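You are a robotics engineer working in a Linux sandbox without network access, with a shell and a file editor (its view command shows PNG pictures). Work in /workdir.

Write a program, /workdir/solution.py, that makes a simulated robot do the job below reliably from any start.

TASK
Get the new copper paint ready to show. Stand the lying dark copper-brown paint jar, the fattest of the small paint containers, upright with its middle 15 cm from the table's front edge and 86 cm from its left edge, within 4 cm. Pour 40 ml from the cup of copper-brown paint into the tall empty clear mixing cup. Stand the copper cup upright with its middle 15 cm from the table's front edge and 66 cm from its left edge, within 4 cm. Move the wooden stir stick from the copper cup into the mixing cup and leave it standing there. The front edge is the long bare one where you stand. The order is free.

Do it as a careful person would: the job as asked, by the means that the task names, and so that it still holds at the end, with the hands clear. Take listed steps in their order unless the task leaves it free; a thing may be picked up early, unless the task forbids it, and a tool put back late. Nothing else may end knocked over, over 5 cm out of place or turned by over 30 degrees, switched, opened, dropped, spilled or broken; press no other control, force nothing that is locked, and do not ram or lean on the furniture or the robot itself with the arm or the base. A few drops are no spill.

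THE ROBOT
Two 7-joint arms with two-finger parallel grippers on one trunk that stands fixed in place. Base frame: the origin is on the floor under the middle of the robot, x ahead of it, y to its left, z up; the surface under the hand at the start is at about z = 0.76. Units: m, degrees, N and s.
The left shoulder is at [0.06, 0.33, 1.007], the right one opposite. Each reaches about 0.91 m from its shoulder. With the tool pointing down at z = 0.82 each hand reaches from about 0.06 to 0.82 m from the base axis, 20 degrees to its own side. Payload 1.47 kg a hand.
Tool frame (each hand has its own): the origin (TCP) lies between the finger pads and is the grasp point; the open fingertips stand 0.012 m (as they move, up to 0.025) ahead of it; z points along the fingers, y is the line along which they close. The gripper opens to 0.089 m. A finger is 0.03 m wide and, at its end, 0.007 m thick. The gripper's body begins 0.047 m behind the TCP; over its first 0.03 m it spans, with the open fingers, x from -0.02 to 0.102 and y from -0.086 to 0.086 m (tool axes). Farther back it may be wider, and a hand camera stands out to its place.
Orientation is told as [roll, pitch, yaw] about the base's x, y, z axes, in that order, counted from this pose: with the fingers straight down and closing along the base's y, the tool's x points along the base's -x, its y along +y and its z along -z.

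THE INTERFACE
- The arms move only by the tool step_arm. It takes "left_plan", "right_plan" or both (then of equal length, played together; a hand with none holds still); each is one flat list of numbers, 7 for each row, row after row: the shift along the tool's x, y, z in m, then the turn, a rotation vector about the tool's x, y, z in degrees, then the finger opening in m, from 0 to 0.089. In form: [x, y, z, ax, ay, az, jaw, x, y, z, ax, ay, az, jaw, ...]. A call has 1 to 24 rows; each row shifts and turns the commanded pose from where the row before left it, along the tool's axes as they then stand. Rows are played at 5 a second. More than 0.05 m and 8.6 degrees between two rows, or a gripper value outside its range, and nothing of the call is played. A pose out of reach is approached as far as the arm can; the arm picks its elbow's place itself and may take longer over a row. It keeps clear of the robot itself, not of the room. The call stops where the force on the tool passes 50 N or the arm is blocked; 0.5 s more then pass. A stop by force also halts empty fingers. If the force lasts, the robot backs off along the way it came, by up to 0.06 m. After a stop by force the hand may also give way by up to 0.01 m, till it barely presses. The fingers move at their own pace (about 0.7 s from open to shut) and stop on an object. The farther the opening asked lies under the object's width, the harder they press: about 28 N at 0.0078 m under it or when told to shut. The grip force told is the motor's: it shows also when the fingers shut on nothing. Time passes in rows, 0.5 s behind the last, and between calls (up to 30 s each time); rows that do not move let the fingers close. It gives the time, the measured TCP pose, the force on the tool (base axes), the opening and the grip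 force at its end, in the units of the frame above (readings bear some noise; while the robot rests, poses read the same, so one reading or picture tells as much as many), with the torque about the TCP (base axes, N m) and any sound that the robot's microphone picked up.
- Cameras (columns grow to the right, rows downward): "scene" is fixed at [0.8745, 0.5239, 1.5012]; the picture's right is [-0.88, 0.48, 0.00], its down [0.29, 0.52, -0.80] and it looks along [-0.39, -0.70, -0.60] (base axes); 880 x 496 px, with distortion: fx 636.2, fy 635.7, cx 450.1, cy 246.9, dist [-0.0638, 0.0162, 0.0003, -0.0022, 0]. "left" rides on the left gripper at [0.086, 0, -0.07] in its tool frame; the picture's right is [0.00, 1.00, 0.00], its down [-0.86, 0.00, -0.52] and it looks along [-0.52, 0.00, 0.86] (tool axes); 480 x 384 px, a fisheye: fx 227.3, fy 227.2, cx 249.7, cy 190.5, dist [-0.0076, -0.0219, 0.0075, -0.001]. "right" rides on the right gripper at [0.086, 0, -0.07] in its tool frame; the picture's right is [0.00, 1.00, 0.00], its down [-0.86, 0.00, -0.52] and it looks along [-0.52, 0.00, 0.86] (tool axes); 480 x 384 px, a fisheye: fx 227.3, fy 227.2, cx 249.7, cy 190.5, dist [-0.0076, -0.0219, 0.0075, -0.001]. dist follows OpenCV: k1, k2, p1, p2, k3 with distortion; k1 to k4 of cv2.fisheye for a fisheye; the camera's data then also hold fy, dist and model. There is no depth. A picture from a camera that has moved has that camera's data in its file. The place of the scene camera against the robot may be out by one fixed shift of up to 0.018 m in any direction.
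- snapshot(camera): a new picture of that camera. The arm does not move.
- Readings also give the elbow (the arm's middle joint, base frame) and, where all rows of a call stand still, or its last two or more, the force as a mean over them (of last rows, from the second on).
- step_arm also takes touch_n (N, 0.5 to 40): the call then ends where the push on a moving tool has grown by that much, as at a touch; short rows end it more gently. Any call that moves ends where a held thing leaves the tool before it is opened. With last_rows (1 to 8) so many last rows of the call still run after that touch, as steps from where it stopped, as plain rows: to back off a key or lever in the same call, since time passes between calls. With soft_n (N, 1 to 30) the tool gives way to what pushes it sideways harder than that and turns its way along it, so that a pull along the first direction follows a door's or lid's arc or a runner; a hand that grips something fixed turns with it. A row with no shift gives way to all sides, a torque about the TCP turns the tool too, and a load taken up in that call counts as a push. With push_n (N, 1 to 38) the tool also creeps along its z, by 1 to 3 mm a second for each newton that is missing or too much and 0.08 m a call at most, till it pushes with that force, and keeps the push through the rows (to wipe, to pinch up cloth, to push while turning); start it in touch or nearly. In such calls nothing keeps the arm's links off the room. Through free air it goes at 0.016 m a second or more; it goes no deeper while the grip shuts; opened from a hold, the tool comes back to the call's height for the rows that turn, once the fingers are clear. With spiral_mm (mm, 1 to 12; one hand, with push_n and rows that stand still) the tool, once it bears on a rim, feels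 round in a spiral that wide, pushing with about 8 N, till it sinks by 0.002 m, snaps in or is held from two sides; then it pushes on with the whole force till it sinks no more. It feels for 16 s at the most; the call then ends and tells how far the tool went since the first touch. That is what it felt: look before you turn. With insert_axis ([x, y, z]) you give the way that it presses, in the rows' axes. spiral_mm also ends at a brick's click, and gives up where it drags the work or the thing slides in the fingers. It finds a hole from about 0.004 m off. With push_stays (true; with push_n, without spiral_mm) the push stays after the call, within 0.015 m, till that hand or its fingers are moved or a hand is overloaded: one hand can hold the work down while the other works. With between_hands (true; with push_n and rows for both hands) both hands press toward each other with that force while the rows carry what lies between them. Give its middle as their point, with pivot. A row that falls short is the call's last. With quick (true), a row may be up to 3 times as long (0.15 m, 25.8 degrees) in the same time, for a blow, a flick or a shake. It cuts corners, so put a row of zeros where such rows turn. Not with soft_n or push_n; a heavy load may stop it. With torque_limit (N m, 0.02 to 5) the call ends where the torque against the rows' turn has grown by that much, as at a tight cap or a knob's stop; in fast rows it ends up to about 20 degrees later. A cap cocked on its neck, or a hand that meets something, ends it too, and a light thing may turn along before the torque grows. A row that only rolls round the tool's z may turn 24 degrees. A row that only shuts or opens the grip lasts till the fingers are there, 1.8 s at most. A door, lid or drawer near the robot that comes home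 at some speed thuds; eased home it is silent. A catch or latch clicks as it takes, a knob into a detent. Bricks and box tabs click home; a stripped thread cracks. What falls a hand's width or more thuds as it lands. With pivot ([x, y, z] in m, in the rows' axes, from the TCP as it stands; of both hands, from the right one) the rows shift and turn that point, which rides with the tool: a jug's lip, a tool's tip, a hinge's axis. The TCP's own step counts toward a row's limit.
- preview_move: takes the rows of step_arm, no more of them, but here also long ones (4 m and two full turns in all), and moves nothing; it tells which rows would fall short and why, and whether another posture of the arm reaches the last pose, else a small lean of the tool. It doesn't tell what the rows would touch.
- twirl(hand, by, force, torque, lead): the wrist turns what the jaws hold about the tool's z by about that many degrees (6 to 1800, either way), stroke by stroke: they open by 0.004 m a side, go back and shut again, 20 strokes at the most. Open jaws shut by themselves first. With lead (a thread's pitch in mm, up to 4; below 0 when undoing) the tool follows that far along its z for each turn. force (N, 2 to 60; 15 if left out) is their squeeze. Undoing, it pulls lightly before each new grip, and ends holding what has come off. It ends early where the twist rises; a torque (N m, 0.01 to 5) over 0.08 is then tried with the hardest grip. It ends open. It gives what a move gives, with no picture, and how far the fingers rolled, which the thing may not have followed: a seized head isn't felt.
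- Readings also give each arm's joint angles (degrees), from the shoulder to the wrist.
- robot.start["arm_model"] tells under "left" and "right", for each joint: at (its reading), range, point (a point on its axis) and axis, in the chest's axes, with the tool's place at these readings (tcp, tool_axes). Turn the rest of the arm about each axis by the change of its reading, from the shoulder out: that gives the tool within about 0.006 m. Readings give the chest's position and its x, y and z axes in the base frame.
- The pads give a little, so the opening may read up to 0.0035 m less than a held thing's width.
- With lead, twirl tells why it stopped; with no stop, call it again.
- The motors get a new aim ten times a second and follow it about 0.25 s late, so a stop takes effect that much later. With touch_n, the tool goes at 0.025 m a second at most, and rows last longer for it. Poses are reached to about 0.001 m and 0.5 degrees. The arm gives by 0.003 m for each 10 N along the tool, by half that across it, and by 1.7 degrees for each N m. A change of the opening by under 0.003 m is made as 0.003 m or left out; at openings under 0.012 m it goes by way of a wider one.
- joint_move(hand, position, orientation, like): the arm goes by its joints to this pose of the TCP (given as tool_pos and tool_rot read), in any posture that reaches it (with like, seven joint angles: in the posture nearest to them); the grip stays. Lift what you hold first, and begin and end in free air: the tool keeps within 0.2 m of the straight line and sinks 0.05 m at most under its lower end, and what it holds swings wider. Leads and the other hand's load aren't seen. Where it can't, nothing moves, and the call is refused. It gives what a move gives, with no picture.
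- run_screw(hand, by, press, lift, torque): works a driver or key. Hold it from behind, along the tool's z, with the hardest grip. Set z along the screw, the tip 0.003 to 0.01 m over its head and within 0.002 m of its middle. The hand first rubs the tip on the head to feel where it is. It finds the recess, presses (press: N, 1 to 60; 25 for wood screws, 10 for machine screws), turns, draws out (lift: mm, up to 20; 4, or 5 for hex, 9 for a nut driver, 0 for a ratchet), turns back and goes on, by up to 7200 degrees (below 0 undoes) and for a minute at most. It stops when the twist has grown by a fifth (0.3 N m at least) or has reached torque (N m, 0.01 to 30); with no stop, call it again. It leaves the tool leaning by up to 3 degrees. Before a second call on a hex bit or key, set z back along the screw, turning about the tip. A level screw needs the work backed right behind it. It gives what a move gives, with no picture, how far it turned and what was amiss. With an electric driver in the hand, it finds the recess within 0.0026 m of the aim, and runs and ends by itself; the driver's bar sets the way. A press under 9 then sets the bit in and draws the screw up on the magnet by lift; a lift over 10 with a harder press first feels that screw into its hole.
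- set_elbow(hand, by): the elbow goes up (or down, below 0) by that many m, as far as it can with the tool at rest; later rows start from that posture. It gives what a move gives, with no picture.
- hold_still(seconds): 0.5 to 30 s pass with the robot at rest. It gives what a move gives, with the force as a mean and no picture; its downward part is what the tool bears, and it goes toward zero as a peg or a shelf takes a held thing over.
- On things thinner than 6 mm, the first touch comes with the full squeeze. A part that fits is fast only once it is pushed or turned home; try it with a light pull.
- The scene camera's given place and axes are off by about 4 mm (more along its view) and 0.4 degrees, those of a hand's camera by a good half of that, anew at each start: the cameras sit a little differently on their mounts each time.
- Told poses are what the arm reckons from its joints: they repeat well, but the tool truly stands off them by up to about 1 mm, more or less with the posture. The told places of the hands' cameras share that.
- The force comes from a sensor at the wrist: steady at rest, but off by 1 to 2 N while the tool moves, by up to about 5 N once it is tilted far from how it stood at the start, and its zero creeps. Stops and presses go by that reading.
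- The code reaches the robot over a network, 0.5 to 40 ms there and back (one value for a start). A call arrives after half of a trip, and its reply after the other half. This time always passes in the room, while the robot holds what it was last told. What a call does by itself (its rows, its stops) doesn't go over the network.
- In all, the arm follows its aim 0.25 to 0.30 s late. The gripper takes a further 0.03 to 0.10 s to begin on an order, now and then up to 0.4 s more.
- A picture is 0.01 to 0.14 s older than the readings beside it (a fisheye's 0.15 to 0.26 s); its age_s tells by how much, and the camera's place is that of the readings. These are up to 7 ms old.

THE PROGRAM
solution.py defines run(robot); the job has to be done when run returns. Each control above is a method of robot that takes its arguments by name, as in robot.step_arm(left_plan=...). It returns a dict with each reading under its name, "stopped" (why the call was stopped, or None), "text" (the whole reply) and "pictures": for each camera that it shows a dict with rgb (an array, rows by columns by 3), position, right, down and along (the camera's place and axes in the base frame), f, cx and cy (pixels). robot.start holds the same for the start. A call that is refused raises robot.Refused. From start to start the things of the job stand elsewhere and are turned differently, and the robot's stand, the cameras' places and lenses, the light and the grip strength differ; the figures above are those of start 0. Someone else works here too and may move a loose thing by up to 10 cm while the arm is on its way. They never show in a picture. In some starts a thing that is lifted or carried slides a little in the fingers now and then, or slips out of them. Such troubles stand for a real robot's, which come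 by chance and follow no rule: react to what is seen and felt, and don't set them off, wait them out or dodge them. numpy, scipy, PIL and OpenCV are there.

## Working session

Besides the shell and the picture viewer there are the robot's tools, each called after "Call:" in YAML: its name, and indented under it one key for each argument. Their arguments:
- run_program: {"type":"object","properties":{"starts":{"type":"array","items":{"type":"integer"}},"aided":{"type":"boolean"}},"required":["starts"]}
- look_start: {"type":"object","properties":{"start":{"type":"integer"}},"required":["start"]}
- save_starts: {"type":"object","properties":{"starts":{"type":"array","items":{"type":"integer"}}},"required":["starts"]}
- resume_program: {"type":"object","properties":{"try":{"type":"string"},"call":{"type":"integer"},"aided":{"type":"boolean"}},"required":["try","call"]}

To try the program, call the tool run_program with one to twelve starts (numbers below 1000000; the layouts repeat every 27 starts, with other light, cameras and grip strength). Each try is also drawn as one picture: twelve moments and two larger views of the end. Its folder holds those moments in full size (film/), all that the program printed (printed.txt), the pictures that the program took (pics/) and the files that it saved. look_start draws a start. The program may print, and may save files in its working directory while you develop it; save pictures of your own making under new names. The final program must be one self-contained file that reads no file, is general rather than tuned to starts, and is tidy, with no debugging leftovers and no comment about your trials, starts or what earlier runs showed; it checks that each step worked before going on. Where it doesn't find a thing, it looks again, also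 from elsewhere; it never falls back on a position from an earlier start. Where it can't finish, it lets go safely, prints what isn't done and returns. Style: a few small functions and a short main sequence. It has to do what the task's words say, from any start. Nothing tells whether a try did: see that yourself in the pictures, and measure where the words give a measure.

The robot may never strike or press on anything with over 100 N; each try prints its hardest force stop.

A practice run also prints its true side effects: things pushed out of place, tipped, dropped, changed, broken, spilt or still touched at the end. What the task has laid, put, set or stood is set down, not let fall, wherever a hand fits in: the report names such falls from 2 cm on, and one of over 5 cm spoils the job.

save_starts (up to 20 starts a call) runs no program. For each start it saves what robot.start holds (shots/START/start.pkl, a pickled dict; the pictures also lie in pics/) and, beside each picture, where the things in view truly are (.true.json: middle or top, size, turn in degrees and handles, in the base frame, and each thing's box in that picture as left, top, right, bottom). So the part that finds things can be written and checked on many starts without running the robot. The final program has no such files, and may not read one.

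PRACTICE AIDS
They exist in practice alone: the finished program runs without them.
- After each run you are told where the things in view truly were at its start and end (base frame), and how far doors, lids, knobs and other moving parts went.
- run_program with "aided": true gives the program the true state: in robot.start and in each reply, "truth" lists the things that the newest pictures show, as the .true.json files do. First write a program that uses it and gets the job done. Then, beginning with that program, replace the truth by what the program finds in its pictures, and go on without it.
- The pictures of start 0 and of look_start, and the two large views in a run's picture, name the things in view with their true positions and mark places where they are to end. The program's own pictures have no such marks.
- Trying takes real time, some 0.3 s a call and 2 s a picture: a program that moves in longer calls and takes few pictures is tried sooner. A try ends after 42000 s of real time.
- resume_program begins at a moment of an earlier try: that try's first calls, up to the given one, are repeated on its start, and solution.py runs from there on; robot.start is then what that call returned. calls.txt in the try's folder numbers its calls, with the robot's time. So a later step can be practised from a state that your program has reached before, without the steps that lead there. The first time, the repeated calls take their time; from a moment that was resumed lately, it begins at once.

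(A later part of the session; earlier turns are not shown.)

Call:
run_program:
  starts: [136,137,138,139,140,141,142,143,144,145,146,147]

```text
start 136: the program ran to its end; ended at 260 s after 193 calls; force stops 0; side effects: none; picture: runs/041_start136/film.png
truly, at the start (base frame, m): copper paint jar middle [0.792, -0.192, 0.787], turned -88.0 degrees; bare table front top [0.317, -0.2, 0.76], turned -90.0 degrees; copper paint cup middle [0.669, 0.055, 0.806], turned -90.0 degrees; empty mixing cup middle [0.51, -0.058, 0.806], turned 54.0 degrees; copper stir stick middle [0.666, 0.074, 0.831], turned -169.0 degrees; cup pour top [0.51, -0.058, 0.766], turned 54.0 degrees; small riser cup middle [0.57, 0.35, 0.788], turned -90.0 degrees; teal stir stick middle [0.673, -0.026, 0.831], turned 176.0 degrees; blank canvas middle [0.655, 0.435, 0.819], turned -90.0 degrees; kitchen scale middle [0.575, -0.7, 0.771], turned -90.0 degrees
truly, at the end (base frame, m): copper paint jar middle [0.335, -0.149, 0.809], turned 14.0 degrees; bare table front top [0.317, -0.2, 0.76], turned -90.0 degrees; copper paint cup middle [0.337, 0.046, 0.804], turned -130.0 degrees; empty mixing cup middle [0.51, -0.058, 0.806], turned 54.0 degrees; copper stir stick middle [0.499, -0.073, 0.831], turned 146.0 degrees; cup pour top [0.51, -0.058, 0.766], turned 54.0 degrees; small riser cup middle [0.57, 0.35, 0.788], turned -90.0 degrees; blank canvas middle [0.655, 0.435, 0.819], turned -90.0 degrees; small riser cup middle [0.57, 0.52, 0.788], turned -90.0 degrees; white stir stick middle [0.673, -0.447, 0.825], turned -103.0 degrees; measuring jug middle [0.697, -0.465, 0.822], turned 133.0 degrees; drip tray middle [0.655, 0.435, 0.773], turned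 -90.0 degrees; kitchen scale middle [0.575, -0.7, 0.771], turned -90.0 degrees; gold stir stick middle [0.681, -0.311, 0.831], turned -173.0 degrees; kitchen scale tare button middle [0.489, -0.755, 0.781], slid to -0.0 (shut 0.0, open 0.002); gold paint cup middle [0.683, -0.33, 0.806], turned -90.0 degrees
truly, parts that move: kitchen scale tare button slides from 0 (shut) to 2 (open) mm: -0 at the start, -0 to -0 on the way, -0 at the end; teal bottle lid turns from 0 (shut) to 150 (open) degrees: 0 at the start, 0 to 0 on the way, 0 at the end; berry bottle lid turns from 0 (shut) to 150 (open) degrees: 0 at the start, 0 to 0 on the way, 0 at the end; violet bottle lid turns from 0 (shut) to 150 (open) degrees: 0 at the start, 0 to 0 on the way, 0 at the end
Paint in the mixing cup: 38 ml by its level, 38 ml by the tilt.
All done.

start 137: the program ran to its end; ended at 254 s after 190 calls; force stops 0; side effects: none; picture: runs/041_start137/film.png
truly, at the start (base frame, m): copper paint jar middle [0.792, -0.092, 0.787], turned -88.0 degrees; bare table front top [0.317, -0.1, 0.76], turned -90.0 degrees; copper paint cup middle [0.669, 0.155, 0.806], turned -90.0 degrees; empty mixing cup middle [0.552, 0.051, 0.806], turned 130.0 degrees; copper stir stick middle [0.666, 0.174, 0.831], turned -169.0 degrees; cup pour top [0.552, 0.051, 0.766], turned 130.0 degrees; kitchen scale tare button middle [0.489, -0.655, 0.781], slid to -0.0 (shut 0.0, open 0.002); kitchen scale middle [0.575, -0.6, 0.771], turned -90.0 degrees
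truly, at the end (base frame, m): copper paint jar middle [0.337, -0.052, 0.809], turned 15.0 degrees; bare table front top [0.317, -0.1, 0.76], turned -90.0 degrees; copper paint cup middle [0.336, 0.14, 0.804], turned -133.0 degrees; empty mixing cup middle [0.552, 0.051, 0.806], turned 130.0 degrees; copper stir stick middle [0.544, 0.034, 0.83], turned 149.0 degrees; cup pour top [0.552, 0.051, 0.766], turned 130.0 degrees; small riser cup middle [0.57, 0.45, 0.788], turned -90.0 degrees; kitchen scale tare button middle [0.489, -0.655, 0.781], slid to -0.0 (shut 0.0, open 0.002); kitchen scale middle [0.575, -0.6, 0.771], turned -90.0 degrees; blank canvas middle [0.655, 0.535, 0.819], turned -90.0 degrees; white stir stick middle [0.673, -0.347, 0.825], turned -103.0 degrees; measuring jug middle [0.697, -0.365, 0.822], turned 133.0 degrees; small riser cup middle [0.57, 0.62, 0.788], turned -90.0 degrees; drip tray middle [0.655, 0.535, 0.773], turned -90.0 degrees; small riser cup middle [0.74, 0.45, 0.788], turned -90.0 degrees
truly, parts that move: kitchen scale tare button slides from 0 (shut) to 2 (open) mm: -0 at the start, -0 to -0 on the way, -0 at the end; teal bottle lid turns from 0 (shut) to 150 (open) degrees: 0 at the start, 0 to 0 on the way, 0 at the end; berry bottle lid turns from 0 (shut) to 150 (open) degrees: 0 at the start, 0 to 0 on the way, 0 at the end; violet bottle lid turns from 0 (shut) to 150 (open) degrees: 0 at the start, 0 to 0 on the way, 0 at the end
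Paint in the mixing cup: 42 ml by its level, 41 ml by the tilt.
All done.

start 138: the program ran to its end; ended at 264 s after 199 calls; force stops 0; side effects: none; picture: runs/041_start138/film.png
truly, at the start (base frame, m): copper paint jar middle [0.792, -0.192, 0.787], turned -88.0 degrees; bare table front top [0.317, -0.2, 0.76], turned -90.0 degrees; copper paint cup middle [0.669, 0.055, 0.806], turned -90.0 degrees; empty mixing cup middle [0.512, -0.07, 0.806], turned -8.0 degrees; copper stir stick middle [0.666, 0.074, 0.831], turned -169.0 degrees; cup pour top [0.512, -0.07, 0.766], turned -8.0 degrees; berry stir stick middle [0.673, -0.219, 0.831], turned -171.0 degrees; teal stir stick middle [0.673, -0.026, 0.831], turned 176.0 degrees; violet stir stick middle [0.683, -0.126, 0.831], turned 161.0 degrees; violet paint cup middle [0.676, -0.144, 0.806], turned -90.0 degrees; berry paint cup middle [0.676, -0.239, 0.806], turned -90.0 degrees
truly, at the end (base frame, m): copper paint jar middle [0.338, -0.153, 0.809], turned 15.0 degrees; bare table front top [0.317, -0.2, 0.76], turned -90.0 degrees; copper paint cup middle [0.339, 0.043, 0.804], turned -130.0 degrees; empty mixing cup middle [0.512, -0.07, 0.806], turned -8.0 degrees; copper stir stick middle [0.502, -0.086, 0.83], turned 143.0 degrees; cup pour top [0.512, -0.07, 0.766], turned -8.0 degrees; small riser cup middle [0.57, 0.35, 0.788], turned -90.0 degrees; blank canvas middle [0.655, 0.435, 0.819], turned -90.0 degrees; white stir stick middle [0.673, -0.447, 0.825], turned -103.0 degrees; small riser cup middle [0.57, 0.52, 0.788], turned -90.0 degrees; measuring jug middle [0.697, -0.465, 0.822], turned 133.0 degrees; drip tray middle [0.655, 0.435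, 0.773], turned -90.0 degrees; gold stir stick middle [0.681, -0.311, 0.831], turned -173.0 degrees; kitchen scale middle [0.575, -0.7, 0.771], turned -90.0 degrees; kitchen scale tare button middle [0.489, -0.755, 0.781], slid to -0.0 (shut 0.0, open 0.002); gold paint cup middle [0.683, -0.33, 0.806], turned -90.0 degrees
truly, parts that move: kitchen scale tare button slides from 0 (shut) to 2 (open) mm: -0 at the start, -0 to -0 on the way, -0 at the end; teal bottle lid turns from 0 (shut) to 150 (open) degrees: 0 at the start, 0 to 0 on the way, 0 at the end; berry bottle lid turns from 0 (shut) to 150 (open) degrees: 0 at the start, 0 to 0 on the way, 0 at the end; violet bottle lid turns from 0 (shut) to 150 (open) degrees: 0 at the start, 0 to 0 on the way, 0 at the end
Paint in the mixing cup: 40 ml by its level, 40 ml by the tilt.
All done.

start 139: the program ran to its end; ended at 243 s after 173 calls; force stops 0; side effects: none; picture: runs/041_start139/film.png
truly, at the start (base frame, m): copper paint jar middle [0.792, -0.192, 0.787], turned -88.0 degrees; bare table front top [0.317, -0.2, 0.76], turned -90.0 degrees; copper paint cup middle [0.669, 0.055, 0.806], turned -90.0 degrees; empty mixing cup middle [0.529, -0.039, 0.806], turned 104.0 degrees; copper stir stick middle [0.666, 0.074, 0.831], turned -169.0 degrees; cup pour top [0.529, -0.039, 0.766], turned 104.0 degrees; kitchen scale tare button middle [0.489, -0.755, 0.781], slid to -0.0 (shut 0.0, open 0.002); small riser cup middle [0.57, 0.35, 0.788], turned -90.0 degrees
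truly, at the end (base frame, m): copper paint jar middle [0.338, -0.152, 0.809], turned 15.0 degrees; bare table front top [0.317, -0.2, 0.76], turned -90.0 degrees; copper paint cup middle [0.338, 0.044, 0.804], turned -131.0 degrees; empty mixing cup middle [0.529, -0.039, 0.806], turned 104.0 degrees; copper stir stick middle [0.519, -0.055, 0.83], turned 146.0 degrees; cup pour top [0.529, -0.039, 0.766], turned 104.0 degrees; small riser cup middle [0.57, 0.35, 0.788], turned -90.0 degrees; blank canvas middle [0.655, 0.435, 0.819], turned -90.0 degrees; white stir stick middle [0.673, -0.447, 0.825], turned -103.0 degrees; small riser cup middle [0.57, 0.52, 0.788], turned -90.0 degrees; measuring jug middle [0.697, -0.465, 0.822], turned 133.0 degrees; drip tray middle [0.655, 0.435, 0.773], turned -90.0 degrees; kitchen scale middle [0.575, -0.7, 0.771], turned -90.0 degrees; gold stir stick middle [0.681, -0.311, 0.831], turned -173.0 degrees; kitchen scale tare button middle [0.489, -0.755, 0.781], slid to -0.0 (shut 0.0, open 0.002); gold paint cup middle [0.683, -0.33, 0.806], turned -90.0 degrees
truly, parts that move: kitchen scale tare button slides from 0 (shut) to 2 (open) mm: -0 at the start, -0 to -0 on the way, -0 at the end; teal bottle lid turns from 0 (shut) to 150 (open) degrees: 0 at the start, 0 to 0 on the way, 0 at the end; berry bottle lid turns from 0 (shut) to 150 (open) degrees: 0 at the start, 0 to 0 on the way, 0 at the end; violet bottle lid turns from 0 (shut) to 150 (open) degrees: 0 at the start, 0 to 0 on the way, 0 at the end
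Paint in the mixing cup: 40 ml by its level, 33 ml by the tilt.
All done.

start 140: the program ran to its end; ended at 257 s after 196 calls; force stops 0; side effects: none; picture: runs/041_start140/film.png
truly, at the start (base frame, m): copper paint jar middle [0.792, -0.242, 0.787], turned -88.0 degrees; bare table front top [0.317, -0.25, 0.76], turned -90.0 degrees; copper paint cup middle [0.669, 0.005, 0.806], turned -90.0 degrees; empty mixing cup middle [0.546, -0.097, 0.806], turned -131.0 degrees; copper stir stick middle [0.666, 0.024, 0.831], turned -169.0 degrees; cup pour top [0.546, -0.097, 0.766], turned -131.0 degrees; teal stir stick middle [0.673, -0.076, 0.831], turned 176.0 degrees; small riser cup middle [0.57, 0.3, 0.788], turned -90.0 degrees; kitchen scale tare button middle [0.489, -0.805, 0.781], slid to -0.0 (shut 0.0, open 0.002); teal paint cup middle [0.671, -0.096, 0.806], turned -90.0 degrees
truly, at the end (base frame, m): copper paint jar middle [0.338, -0.204, 0.809], turned 14.0 degrees; bare table front top [0.317, -0.25, 0.76], turned -90.0 degrees; copper paint cup middle [0.339, -0.003, 0.804], turned -131.0 degrees; empty mixing cup middle [0.546, -0.097, 0.806], turned -130.0 degrees; copper stir stick middle [0.537, -0.113, 0.83], turned 149.0 degrees; cup pour top [0.546, -0.097, 0.766], turned -130.0 degrees; small riser cup middle [0.57, 0.3, 0.788], turned -90.0 degrees; small riser cup middle [0.57, 0.47, 0.788], turned -90.0 degrees; blank canvas middle [0.655, 0.385, 0.819], turned -90.0 degrees; white stir stick middle [0.673, -0.497, 0.825], turned -103.0 degrees; measuring jug middle [0.697, -0.515, 0.822], turned 133.0 degrees; gold stir stick middle [0.681, -0.361, 0.831], turned -173.0 degrees; copper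 jar cap middle [0.338, -0.204, 0.854], turned 14.0 degrees; drip tray middle [0.655, 0.385, 0.773], turned -90.0 degrees; gold paint cup middle [0.683, -0.38, 0.806], turned -90.0 degrees; berry stir stick middle [0.673, -0.27, 0.83], turned -170.0 degrees
truly, parts that move: kitchen scale tare button slides from 0 (shut) to 2 (open) mm: -0 at the start, -0 to -0 on the way, -0 at the end; teal bottle lid turns from 0 (shut) to 150 (open) degrees: 0 at the start, 0 to 0 on the way, 0 at the end; berry bottle lid turns from 0 (shut) to 150 (open) degrees: 0 at the start, 0 to 0 on the way, 0 at the end; violet bottle lid turns from 0 (shut) to 150 (open) degrees: 0 at the start, 0 to 0 on the way, 0 at the end
Paint in the mixing cup: 39 ml by its level, 38 ml by the tilt.
All done.

start 141: the program ran to its end; ended at 271 s after 199 calls; force stops 0; side effects: none; picture: runs/041_start141/film.png
truly, at the start (base frame, m): copper paint jar middle [0.792, -0.192, 0.787], turned -88.0 degrees; bare table front top [0.317, -0.2, 0.76], turned -90.0 degrees; copper paint cup middle [0.669, 0.055, 0.806], turned -90.0 degrees; empty mixing cup middle [0.539, -0.034, 0.806], turned 128.0 degrees; copper stir stick middle [0.666, 0.074, 0.831], turned -169.0 degrees; cup pour top [0.539, -0.034, 0.766], turned 128.0 degrees; kitchen scale tare button middle [0.489, -0.755, 0.781], slid to -0.0 (shut 0.0, open 0.002)
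truly, at the end (base frame, m): copper paint jar middle [0.341, -0.147, 0.809], turned 6.0 degrees; bare table front top [0.317, -0.2, 0.76], turned -90.0 degrees; copper paint cup middle [0.34, 0.045, 0.804], turned -130.0 degrees; empty mixing cup middle [0.539, -0.034, 0.806], turned 128.0 degrees; copper stir stick middle [0.529, -0.05, 0.83], turned 150.0 degrees; cup pour top [0.539, -0.034, 0.766], turned 128.0 degrees; small riser cup middle [0.57, 0.35, 0.788], turned -90.0 degrees; blank canvas middle [0.655, 0.435, 0.819], turned -90.0 degrees; white stir stick middle [0.673, -0.447, 0.825], turned -103.0 degrees; small riser cup middle [0.57, 0.52, 0.788], turned -90.0 degrees; measuring jug middle [0.697, -0.465, 0.822], turned 133.0 degrees; drip tray middle [0.655, 0.435, 0.773], turned -90.0 degrees; kitchen scale middle [0.575, -0.7, 0.771], turned -90.0 degrees; gold stir stick middle [0.681, -0.311, 0.831], turned -173.0 degrees; kitchen scale tare button middle [0.489, -0.755, 0.781], slid to -0.0 (shut 0.0, open 0.002); gold paint cup middle [0.683, -0.33, 0.806], turned -90.0 degrees
truly, parts that move: kitchen scale tare button slides from 0 (shut) to 2 (open) mm: -0 at the start, -0 to -0 on the way, -0 at the end; teal bottle lid turns from 0 (shut) to 150 (open) degrees: 0 at the start, 0 to 0 on the way, 0 at the end; berry bottle lid turns from 0 (shut) to 150 (open) degrees: 0 at the start, 0 to 0 on the way, 0 at the end; violet bottle lid turns from 0 (shut) to 150 (open) degrees: 0 at the start, 0 to 0 on the way, 0 at the end
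Paint in the mixing cup: 41 ml by its level, 40 ml by the tilt.
All done.

start 142: the program ran to its end; ended at 254 s after 182 calls; force stops 0; side effects: none; picture: runs/041_start142/film.png
truly, at the start (base frame, m): copper paint jar middle [0.842, -0.142, 0.787], turned -88.0 degrees; bare table front top [0.367, -0.15, 0.76], turned -90.0 degrees; copper paint cup middle [0.719, 0.105, 0.806], turned -90.0 degrees; empty mixing cup middle [0.579, 0.019, 0.806], turned 90.0 degrees; copper stir stick middle [0.716, 0.124, 0.831], turned -169.0 degrees; cup pour top [0.579, 0.019, 0.766], turned 90.0 degrees; kitchen scale tare button middle [0.539, -0.705, 0.781], slid to -0.0 (shut 0.0, open 0.002); kitchen scale middle [0.625, -0.65, 0.771], turned -90.0 degrees; spinner switch middle [0.508, -0.91, 0.784], turned to -12.0 degrees (shut -12.0, open 12.0); spinner plate middle [0.665, -0.91, 0.819], turned to -0.0 degrees (shut 0.0, open 360.0); paint spinner middle [0.665, -0.91, 0.815], turned -90.0 degrees; white stir stick middle [0.723, -0.398, 0.825], turned -103.0 degrees
truly, at the end (base frame, m): copper paint jar middle [0.388, -0.101, 0.809], turned 22.0 degrees; bare table front top [0.367, -0.15, 0.76], turned -90.0 degrees; copper paint cup middle [0.388, 0.098, 0.804], turned -129.0 degrees; empty mixing cup middle [0.579, 0.019, 0.806], turned 90.0 degrees; copper stir stick middle [0.568, 0.004, 0.83], turned 147.0 degrees; cup pour top [0.579, 0.019, 0.766], turned 90.0 degrees; small riser cup middle [0.62, 0.4, 0.788], turned -90.0 degrees; kitchen scale tare button middle [0.539, -0.705, 0.781], slid to -0.0 (shut 0.0, open 0.002); blank canvas middle [0.705, 0.485, 0.819], turned -90.0 degrees; kitchen scale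 middle [0.625, -0.65, 0.771], turned -90.0 degrees; small riser cup middle [0.62, 0.57, 0.788], turned -90.0 degrees; white stir stick middle [0.723, -0.398, 0.825], turned -103.0 degrees; measuring jug middle [0.747, -0.415, 0.822], turned 133.0 degrees; drip tray middle [0.705, 0.485, 0.773], turned -90.0 degrees
truly, parts that move: kitchen scale tare button slides from 0 (shut) to 2 (open) mm: -0 at the start, -0 to -0 on the way, -0 at the end; spinner switch turns from -12 (shut) to 12 (open) degrees: -12 at the start, -12 to -12 on the way, -12 at the end; spinner plate turns from 0 (shut) to 360 (open) degrees: -0 at the start, -0 to -0 on the way, -0 at the end; teal bottle lid turns from 0 (shut) to 150 (open) degrees: 0 at the start, 0 to 0 on the way, 0 at the end; berry bottle lid turns from 0 (shut) to 150 (open) degrees: 0 at the start, 0 to 0 on the way, 0 at the end; violet bottle lid turns from 0 (shut) to 150 (open) degrees: 0 at the start, 0 to 0 on the way, 0 at the end
Paint in the mixing cup: 40 ml by its level, 39 ml by the tilt.
All done.

start 143: the program ran to its end; ended at 258 s after 199 calls; force stops 0; side effects: none; picture: runs/041_start143/film.png
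truly, at the start (base frame, m): copper paint jar middle [0.792, -0.192, 0.787], turned -88.0 degrees; bare table front top [0.317, -0.2, 0.76], turned -90.0 degrees; copper paint cup middle [0.669, 0.055, 0.806], turned -90.0 degrees; empty mixing cup middle [0.507, -0.047, 0.806], turned 86.0 degrees; copper stir stick middle [0.666, 0.074, 0.831], turned -169.0 degrees; cup pour top [0.507, -0.047, 0.766], turned 86.0 degrees; berry stir stick middle [0.673, -0.219, 0.831], turned -171.0 degrees; violet stir stick middle [0.683, -0.126, 0.831], turned 161.0 degrees
truly, at the end (base frame, m): copper paint jar middle [0.34, -0.151, 0.809], turned 15.0 degrees; bare table front top [0.317, -0.2, 0.76], turned -90.0 degrees; copper paint cup middle [0.34, 0.047, 0.804], turned -130.0 degrees; empty mixing cup middle [0.507, -0.047, 0.806], turned 86.0 degrees; copper stir stick middle [0.497, -0.063, 0.831], turned 151.0 degrees; cup pour top [0.507, -0.047, 0.766], turned 86.0 degrees; small riser cup middle [0.57, 0.35, 0.788], turned -90.0 degrees; blank canvas middle [0.655, 0.435, 0.819], turned -90.0 degrees; white stir stick middle [0.673, -0.447, 0.825], turned -103.0 degrees; small riser cup middle [0.57, 0.52, 0.788], turned -90.0 degrees; measuring jug middle [0.697, -0.465, 0.822], turned 133.0 degrees; drip tray middle [0.655, 0.435, 0.773], turned -90.0 degrees; kitchen scale middle [0.575, -0.7, 0.771], turned -90.0 degrees; gold stir stick middle [0.681, -0.311, 0.831], turned -173.0 degrees; kitchen scale tare button middle [0.489, -0.755, 0.781], slid to -0.0 (shut 0.0, open 0.002); gold paint cup middle [0.683, -0.33, 0.806], turned -90.0 degrees
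truly, parts that move: kitchen scale tare button slides from 0 (shut) to 2 (open) mm: -0 at the start, -0 to -0 on the way, -0 at the end; teal bottle lid turns from 0 (shut) to 150 (open) degrees: 0 at the start, 0 to 0 on the way, 0 at the end; berry bottle lid turns from 0 (shut) to 150 (open) degrees: 0 at the start, 0 to 0 on the way, 0 at the end; violet bottle lid turns from 0 (shut) to 150 (open) degrees: 0 at the start, 0 to 0 on the way, 0 at the end
Paint in the mixing cup: 40 ml by its level, 40 ml by the tilt.
All done.

start 144: the program ran to its end; ended at 269 s after 193 calls; force stops 0; side effects: none; picture: runs/041_start144/film.png
truly, at the start (base frame, m): copper paint jar middle [0.792, -0.192, 0.787], turned -88.0 degrees; bare table front top [0.317, -0.2, 0.76], turned -90.0 degrees; copper paint cup middle [0.669, 0.055, 0.806], turned -90.0 degrees; empty mixing cup middle [0.546, -0.06, 0.806], turned -23.0 degrees; copper stir stick middle [0.666, 0.074, 0.831], turned -169.0 degrees; cup pour top [0.546, -0.06, 0.766], turned -23.0 degrees; kitchen scale tare button middle [0.489, -0.755, 0.781], slid to -0.0 (shut 0.0, open 0.002)
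truly, at the end (base frame, m): copper paint jar middle [0.337, -0.153, 0.809], turned 15.0 degrees; bare table front top [0.317, -0.2, 0.76], turned -90.0 degrees; copper paint cup middle [0.338, 0.043, 0.804], turned -131.0 degrees; empty mixing cup middle [0.546, -0.06, 0.806], turned -23.0 degrees; copper stir stick middle [0.537, -0.076, 0.83], turned 148.0 degrees; cup pour top [0.546, -0.06, 0.766], turned -23.0 degrees; small riser cup middle [0.57, 0.35, 0.788], turned -90.0 degrees; blank canvas middle [0.655, 0.435, 0.819], turned -90.0 degrees; white stir stick middle [0.673, -0.447, 0.825], turned -103.0 degrees; small riser cup middle [0.57, 0.52, 0.788], turned -90.0 degrees; measuring jug middle [0.697, -0.465, 0.822], turned 133.0 degrees; kitchen scale middle [0.575, -0.7, 0.771], turned -90.0 degrees; drip tray middle [0.655, 0.435, 0.773], turned -90.0 degrees; gold stir stick middle [0.681, -0.311, 0.831], turned -173.0 degrees; kitchen scale tare button middle [0.489, -0.755, 0.781], slid to -0.0 (shut 0.0, open 0.002); gold paint cup middle [0.683, -0.33, 0.806], turned -90.0 degrees
truly, parts that move: kitchen scale tare button slides from 0 (shut) to 2 (open) mm: -0 at the start, -0 to -0 on the way, -0 at the end; teal bottle lid turns from 0 (shut) to 150 (open) degrees: 0 at the start, 0 to 0 on the way, 0 at the end; berry bottle lid turns from 0 (shut) to 150 (open) degrees: 0 at the start, 0 to 0 on the way, 0 at the end; violet bottle lid turns from 0 (shut) to 150 (open) degrees: 0 at the start, 0 to 0 on the way, 0 at the end
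Paint in the mixing cup: 39 ml by its level, 38 ml by the tilt.
All done.

start 145: the program ran to its end; ended at 251 s after 179 calls; force stops 0; side effects: none; picture: runs/041_start145/film.png
truly, at the start (base frame, m): copper paint jar middle [0.792, -0.242, 0.787], turned -88.0 degrees; bare table front top [0.317, -0.25, 0.76], turned -90.0 degrees; copper paint cup middle [0.669, 0.005, 0.806], turned -90.0 degrees; empty mixing cup middle [0.535, -0.119, 0.806], turned 21.0 degrees; copper stir stick middle [0.666, 0.024, 0.831], turned -169.0 degrees; cup pour top [0.535, -0.119, 0.766], turned 21.0 degrees; berry stir stick middle [0.672, -0.269, 0.831], turned -171.0 degrees; violet stir stick middle [0.683, -0.176, 0.831], turned 161.0 degrees; violet paint cup middle [0.676, -0.194, 0.806], turned -90.0 degrees; berry paint cup middle [0.676, -0.289, 0.806], turned -90.0 degrees; gold stir stick middle [0.681, -0.361, 0.831], turned -173.0 degrees; teal stir stick middle [0.673, -0.076, 0.831], turned 176.0 degrees; teal paint cup middle [0.671, -0.096, 0.806], turned -90.0 degrees; small riser cup middle [0.57, 0.3, 0.788], turned -90.0 degrees; gold paint cup middle [0.683, -0.38, 0.806], turned -90.0 degrees
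truly, at the end (base frame, m): copper paint jar middle [0.343, -0.198, 0.809], turned 15.0 degrees; copper paint cup middle [0.342, -0.002, 0.804], turned -130.0 degrees; empty mixing cup middle [0.535, -0.119, 0.806], turned 21.0 degrees; copper stir stick middle [0.525, -0.135, 0.83], turned 152.0 degrees; cup pour top [0.535, -0.119, 0.766], turned 21.0 degrees; small riser cup middle [0.57, 0.3, 0.788], turned -90.0 degrees; small riser cup middle [0.57, 0.47, 0.788], turned -90.0 degrees; blank canvas middle [0.655, 0.385, 0.819], turned -90.0 degrees; white stir stick middle [0.673, -0.497, 0.825], turned -103.0 degrees; measuring jug middle [0.697, -0.515, 0.822], turned 133.0 degrees; gold stir stick middle [0.681, -0.361, 0.831], turned -173.0 degrees; drip tray middle [0.655, 0.385, 0.773], turned -90.0 degrees; copper jar cap middle [0.343, -0.198, 0.854], turned 15.0 degrees; gold paint cup middle [0.683, -0.38, 0.806], turned -90.0 degrees; berry stir stick middle [0.673, -0.27, 0.83], turned -171.0 degrees; berry paint cup middle [0.676, -0.289, 0.806], turned -90.0 degrees
truly, parts that move: kitchen scale tare button slides from 0 (shut) to 2 (open) mm: -0 at the start, -0 to -0 on the way, -0 at the end; teal bottle lid turns from 0 (shut) to 150 (open) degrees: 0 at the start, 0 to 0 on the way, 0 at the end; berry bottle lid turns from 0 (shut) to 150 (open) degrees: 0 at the start, 0 to 0 on the way, 0 at the end; violet bottle lid turns from 0 (shut) to 150 (open) degrees: 0 at the start, 0 to 0 on the way, 0 at the end
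Paint in the mixing cup: 39 ml by its level, 39 ml by the tilt.
All done.

start 146: the program ran to its end; ended at 263 s after 193 calls; force stops 0; side effects: none; picture: runs/041_start146/film.png
truly, at the start (base frame, m): copper paint jar middle [0.792, -0.192, 0.787], turned -88.0 degrees; bare table front top [0.317, -0.2, 0.76], turned -90.0 degrees; copper paint cup middle [0.669, 0.055, 0.806], turned -90.0 degrees; empty mixing cup middle [0.523, -0.057, 0.806], turned -130.0 degrees; copper stir stick middle [0.666, 0.074, 0.831], turned -169.0 degrees; cup pour top [0.523, -0.057, 0.766], turned -130.0 degrees; small riser cup middle [0.57, 0.35, 0.788], turned -90.0 degrees
truly, at the end (base frame, m): copper paint jar middle [0.338, -0.153, 0.809], turned 15.0 degrees; bare table front top [0.317, -0.2, 0.76], turned -90.0 degrees; copper paint cup middle [0.338, 0.045, 0.804], turned -131.0 degrees; empty mixing cup middle [0.523, -0.057, 0.806], turned -130.0 degrees; copper stir stick middle [0.514, -0.074, 0.83], turned 149.0 degrees; cup pour top [0.523, -0.057, 0.766], turned -130.0 degrees; small riser cup middle [0.57, 0.35, 0.788], turned -90.0 degrees; blank canvas middle [0.655, 0.435, 0.819], turned -90.0 degrees; small riser cup middle [0.57, 0.52, 0.788], turned -90.0 degrees; white stir stick middle [0.673, -0.447, 0.825], turned -103.0 degrees; measuring jug middle [0.697, -0.465, 0.822], turned 133.0 degrees; drip tray middle [0.655, 0.435, 0.773], turned -90.0 degrees; gold stir stick middle [0.681, -0.311, 0.831], turned -173.0 degrees; kitchen scale middle [0.575, -0.7, 0.771], turned -90.0 degrees; kitchen scale tare button middle [0.489, -0.755, 0.781], slid to -0.0 (shut 0.0, open 0.002); gold paint cup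 middle [0.683, -0.33, 0.806], turned -90.0 degrees
truly, parts that move: kitchen scale tare button slides from 0 (shut) to 2 (open) mm: -0 at the start, -0 to -0 on the way, -0 at the end; teal bottle lid turns from 0 (shut) to 150 (open) degrees: 0 at the start, 0 to 0 on the way, 0 at the end; berry bottle lid turns from 0 (shut) to 150 (open) degrees: 0 at the start, 0 to 0 on the way, 0 at the end; violet bottle lid turns from 0 (shut) to 150 (open) degrees: 0 at the start, 0 to 0 on the way, 0 at the end
Paint in the mixing cup: 41 ml by its level, 40 ml by the tilt.
All done.

start 147: the program ran to its end; ended at 251 s after 182 calls; force stops 0; side effects: none; picture: runs/041_start147/film.png
truly, at the start (base frame, m): copper paint jar middle [0.792, -0.192, 0.787], turned -88.0 degrees; bare table front top [0.317, -0.2, 0.76], turned -90.0 degrees; copper paint cup middle [0.669, 0.055, 0.806], turned -90.0 degrees; empty mixing cup middle [0.518, -0.066, 0.806], turned 164.0 degrees; copper stir stick middle [0.666, 0.074, 0.831], turned -169.0 degrees; cup pour top [0.518, -0.066, 0.766], turned 164.0 degrees; kitchen scale tare button middle [0.489, -0.755, 0.781], slid to -0.0 (shut 0.0, open 0.002); kitchen scale middle [0.575, -0.7, 0.771], turned -90.0 degrees
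truly, at the end (base frame, m): copper paint jar middle [0.342, -0.151, 0.809], turned 19.0 degrees; bare table front top [0.317, -0.2, 0.76], turned -90.0 degrees; copper paint cup middle [0.341, 0.043, 0.804], turned -130.0 degrees; empty mixing cup middle [0.518, -0.066, 0.806], turned 164.0 degrees; copper stir stick middle [0.507, -0.081, 0.83], turned 146.0 degrees; cup pour top [0.518, -0.066, 0.766], turned 164.0 degrees; small riser cup middle [0.57, 0.35, 0.788], turned -90.0 degrees; blank canvas middle [0.655, 0.435, 0.819], turned -90.0 degrees; small riser cup middle [0.57, 0.52, 0.788], turned -90.0 degrees; white stir stick middle [0.673, -0.447, 0.825], turned -103.0 degrees; measuring jug middle [0.697, -0.465, 0.822], turned 133.0 degrees; drip tray middle [0.655, 0.435, 0.773], turned -90.0 degrees; gold stir stick middle [0.681, -0.311, 0.831], turned -173.0 degrees; kitchen scale middle [0.575, -0.7, 0.771], turned -90.0 degrees; kitchen scale tare button middle [0.489, -0.755, 0.781], slid to -0.0 (shut 0.0, open 0.002); gold paint cup middle [0.683, -0.33, 0.806], turned -90.0 degrees
truly, parts that move: kitchen scale tare button slides from 0 (shut) to 2 (open) mm: -0 at the start, -0 to -0 on the way, -0 at the end; teal bottle lid turns from 0 (shut) to 150 (open) degrees: 0 at the start, 0 to 0 on the way, 0 at the end; berry bottle lid turns from 0 (shut) to 150 (open) degrees: 0 at the start, 0 to 0 on the way, 0 at the end; violet bottle lid turns from 0 (shut) to 150 (open) degrees: 0 at the start, 0 to 0 on the way, 0 at the end
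Paint in the mixing cup: 41 ml by its level, 39 ml by the tilt.
All done.
```

```bash
cd /workdir && md5sum solution.py runs/041_start147/solution.py && cp solution.py dev/good_041.py && python3 dev/g6.py 'runs/041_*' && ls runs/041_start139/film && python3 - <<'EOF'
import glob,cv2,numpy as np
T=[]
for R in sorted(glob.glob('runs/041_*')):
    fs=sorted(f for f in glob.glob(R+'/film/*') if f.endswith(('.png','.jpg')) and f.split('/')[-1][0].isdigit())
    t=cv2.resize(cv2.imread(fs[-1]),(560,316),interpolation=cv2.INTER_AREA); cv2.putText(t,R[-3:],(4,18),0,0.6,(0,255,255),2); T.append(t)
cv2.imwrite('/tmp/ends.png',np.vstack([np.hstack(T[i:i+3]) for i in range(0,12,3)]))
EOF
grep -n "#" solution.py | cut -c1-140
```

```text
2dfe1c685f94a36f27a695257163f94c  solution.py
2dfe1c685f94a36f27a695257163f94c  runs/041_start147/solution.py
041_start136 4.7 12.1 16.6 19.7 21.4 23.2 26.3 28.3 34.5 38.2 38.2
041_start137 12.5 14.0 18.3 20.4 23.0 26.1 28.5 34.0 37.8 40.8 42.3
041_start138 12.1 13.2 15.5 18.1 20.2 22.8 24.3 27.3 28.7 35.1 37.8 40.3 40.5
041_start139 12.5 17.2 20.6 23.6 25.9 28.7 34.5 40.1 40.8
041_start140 8.1 13.6 14.2 17.9 20.2 23.2 25.3 27.9 33.0 36.1 38.6 40.1
041_start141 5.8 10.5 13.6 20.1 18.3 21.2 23.6 25.9 28.3 34.7 37.2 40.3 41.2
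041_start142 4.9 12.3 16.2 23.2 20.8 23.4 26.1 28.1 35.7 39.5 40.3
041_start143 6.8 10.1 14.0 16.8 18.7 21.6 23.6 25.3 28.5 34.5 37.4 39.9 40.5
041_start144 5.6 13.8 17.6 19.9 22.4 24.9 27.7 33.6 35.5 39.1 39.3
041_start145 13.1 14.0 17.2 21.0 23.0 26.1 29.5 35.3 38.8 39.5
041_start146 6.1 6.8 13.1 15.9 19.1 22.0 23.8 25.9 28.3 33.6 36.7 39.9 41.6
041_start147 6.7 15.5 19.5 22.4 25.9 27.1 30.1 35.5 39.7 40.8
00_0s.png
01_18s.png
02_36s.png
03_52s.png
04_73s.png
05_91s.png
06_101s.png
07_120s.png
08_147s.png
09_174s.png
10_209s.png
11_243s.png
12:JAR_GOAL, CUP_GOAL = (0.15, 0.86), (0.15, 0.66)  # from the front edge, from the left edge
18:FLOOR_Z, FLOOR_RADIUS, FLARE = TABLE_Z + 0.002, 0.0234, 0.125  # a cup's inside
21:STICK_MIDDLE = np.array([0.019, 0, TABLE_Z + 0.07])  # from its cup's spot, leaning along x
25:CAMERA, FINGERTIPS = np.array([0.086, 0, -0.07]), np.array([0, 0, 0.022])  # tool axes
28:LIFT = UP * 0.15  # takes a held thing over the cups and their sticks
37:# ---------------------------------------------------------------- geometry
97:# ---------------------------------------------------------------- seeing
307:# ---------------------------------------------------------------- moving
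317:        self.taken = None  # where the held thing was picked up: position, axes, opening
318:        self.width = self.least_width = 0.0  # of the held thing
349:            if np.hypot(np.hypot(x, y) - 0.076, z + 0.247) < 0.625:  # from shoulder to wrist
449:        self.robot.hold_still(seconds=0.5)  # a picture is older than the pose that comes with it
475:# ---------------------------------------------------------------- the stick
528:        if stick is None or cup_stands_at(arm.look(), cup):  # a stick taken off the table hides the cup
535:# ---------------------------------------------------------------- the paint and its cup
538:POUR_STEP, ML_PER_STEP = 0.6, 2.4  # a step in tilt, and what it lets out of a cup of this shape
539:AFTERFLOW_ML = 2  # half a step, and what still runs while the cup is tipped back
540:SLOW_ML = 13  # the last part, where the stream is left to die down before each reading
541:RIM_IN_TOOL = np.array([0.009, 0, 0.037]) @ aim(0, CUP_LEAN)  # the middle of the held cup's rim
566:    arm.grasp([0.072, 0.0578], 0.062, 0.006)  # lightly: the cup is thin
651:# ---------------------------------------------------------------- the jar
654:JAR_IN_TOOL = np.array([0.009, 0, -0.008]) @ aim(0, JAR_LEAN)  # the middle of the jar held to stand
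702:        if arm.facing(jar) != jar[2]:  # held the other way round: it is taken anew from here
720:# ---------------------------------------------------------------- the job
```

View /tmp/levels.png

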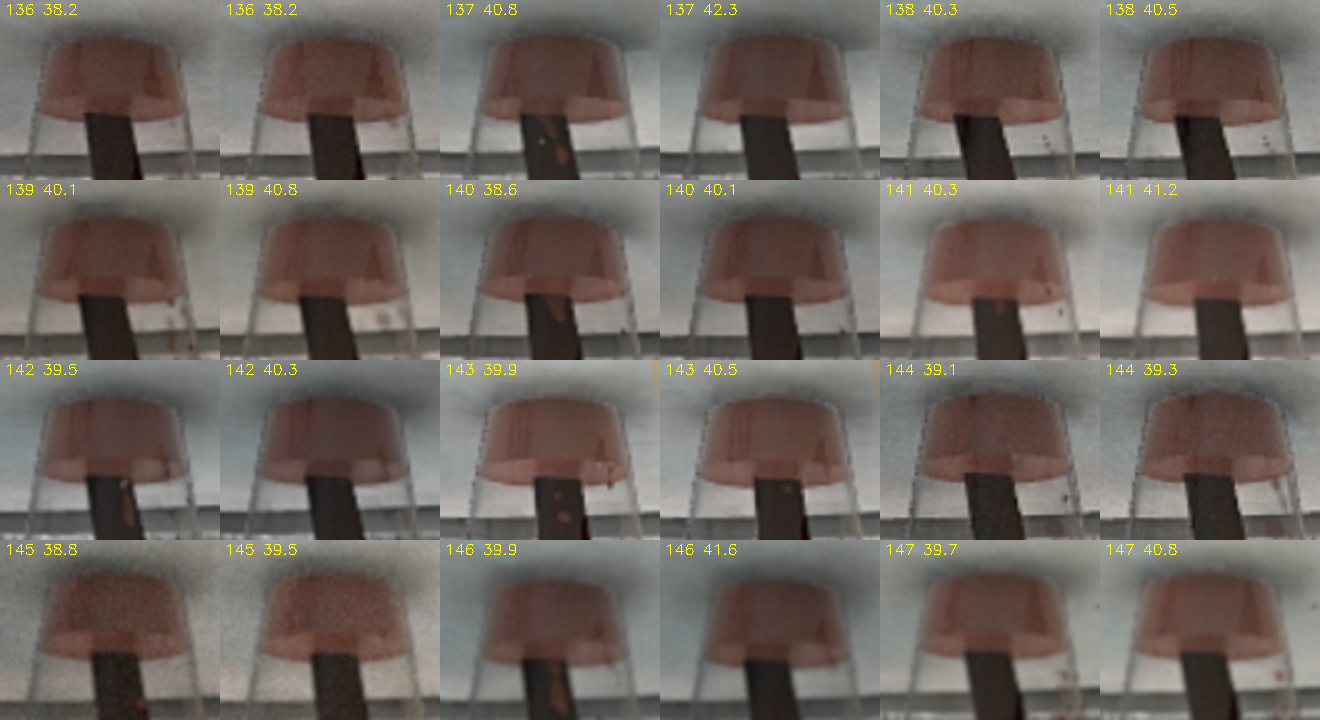

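View /tmp/ends.png

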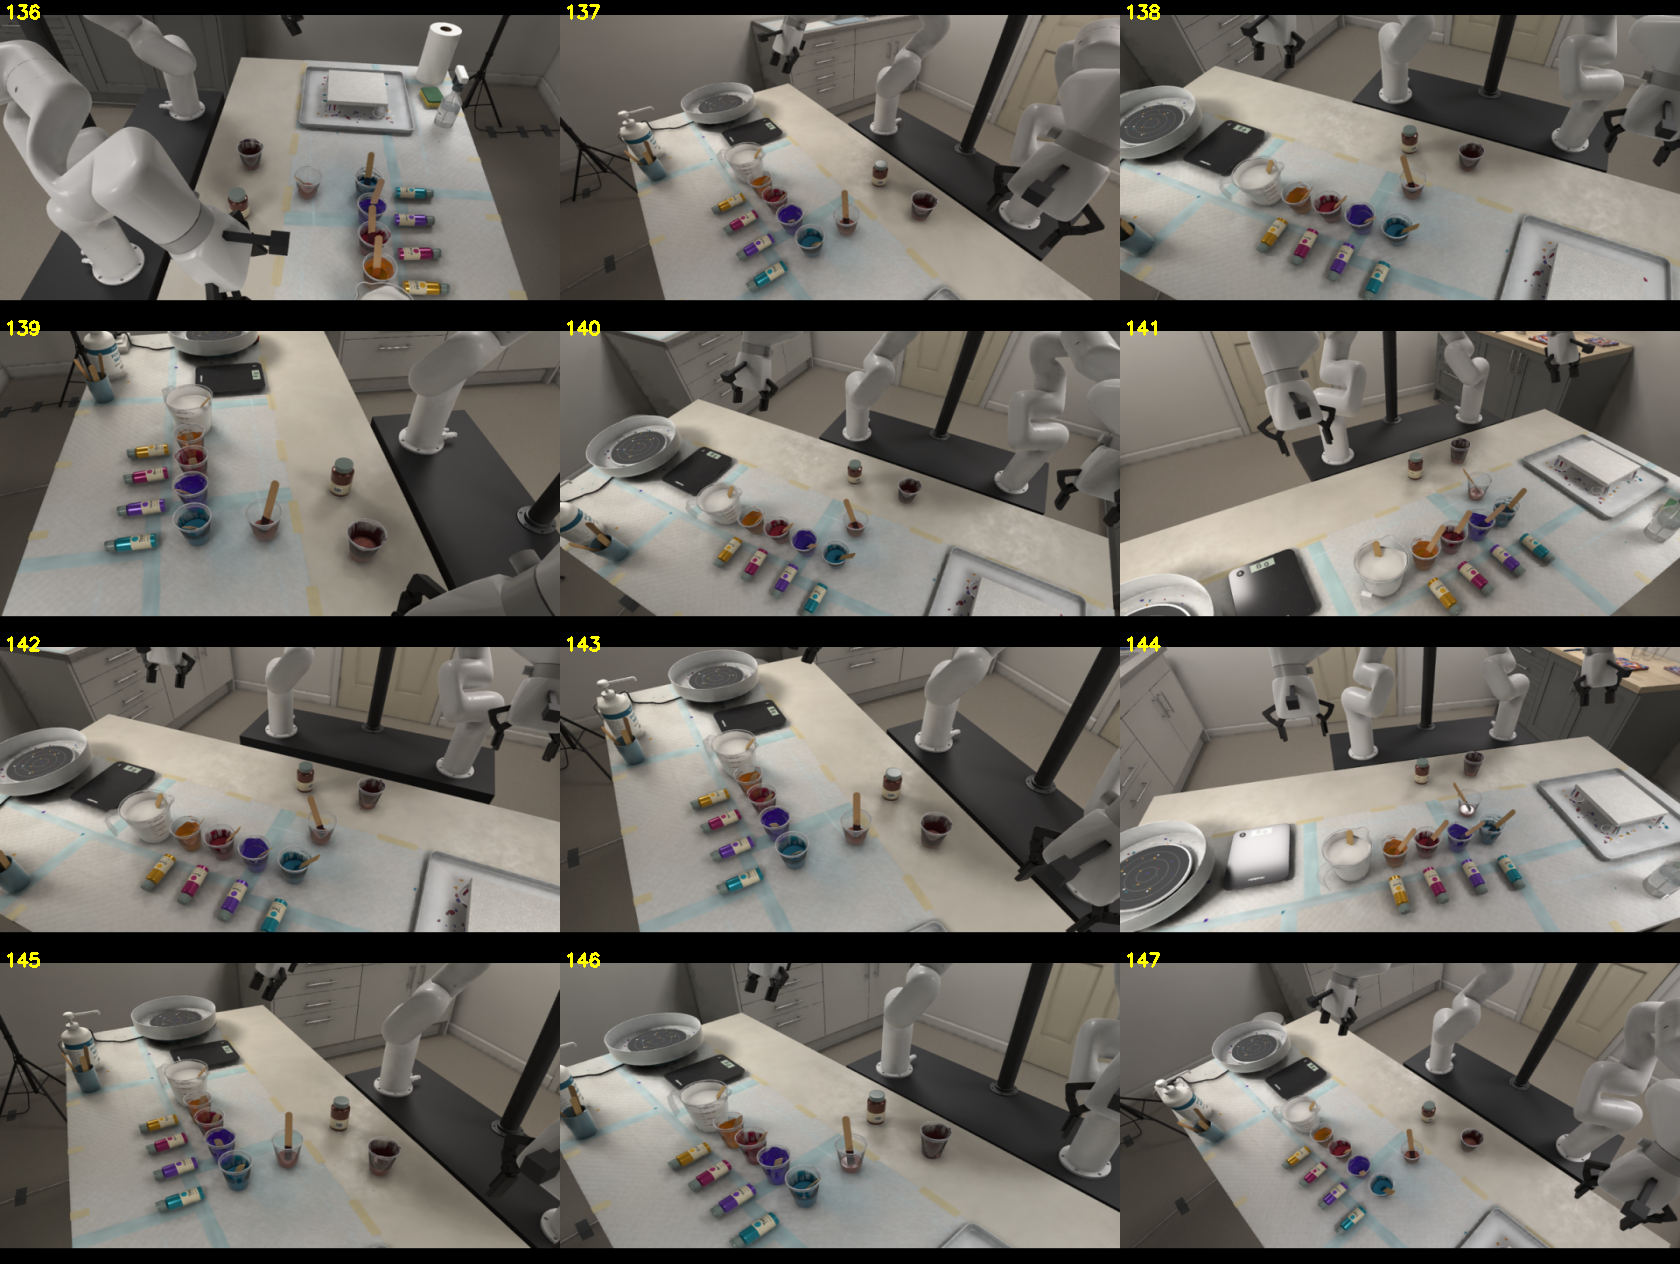

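```bash
cd /workdir && cmp solution.py runs/041_start136/solution.py && echo "solution.py is the version that ran" && cp $(ls runs/041_start136/pics/*_left.png | tail -n 2 | head -n 1) /tmp/stick136.png
```

```text
solution.py is the version that ran
```

View /tmp/stick136.png

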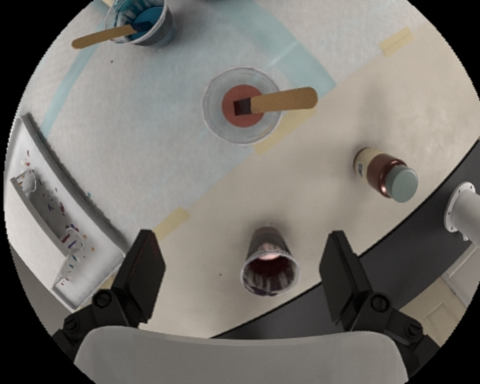

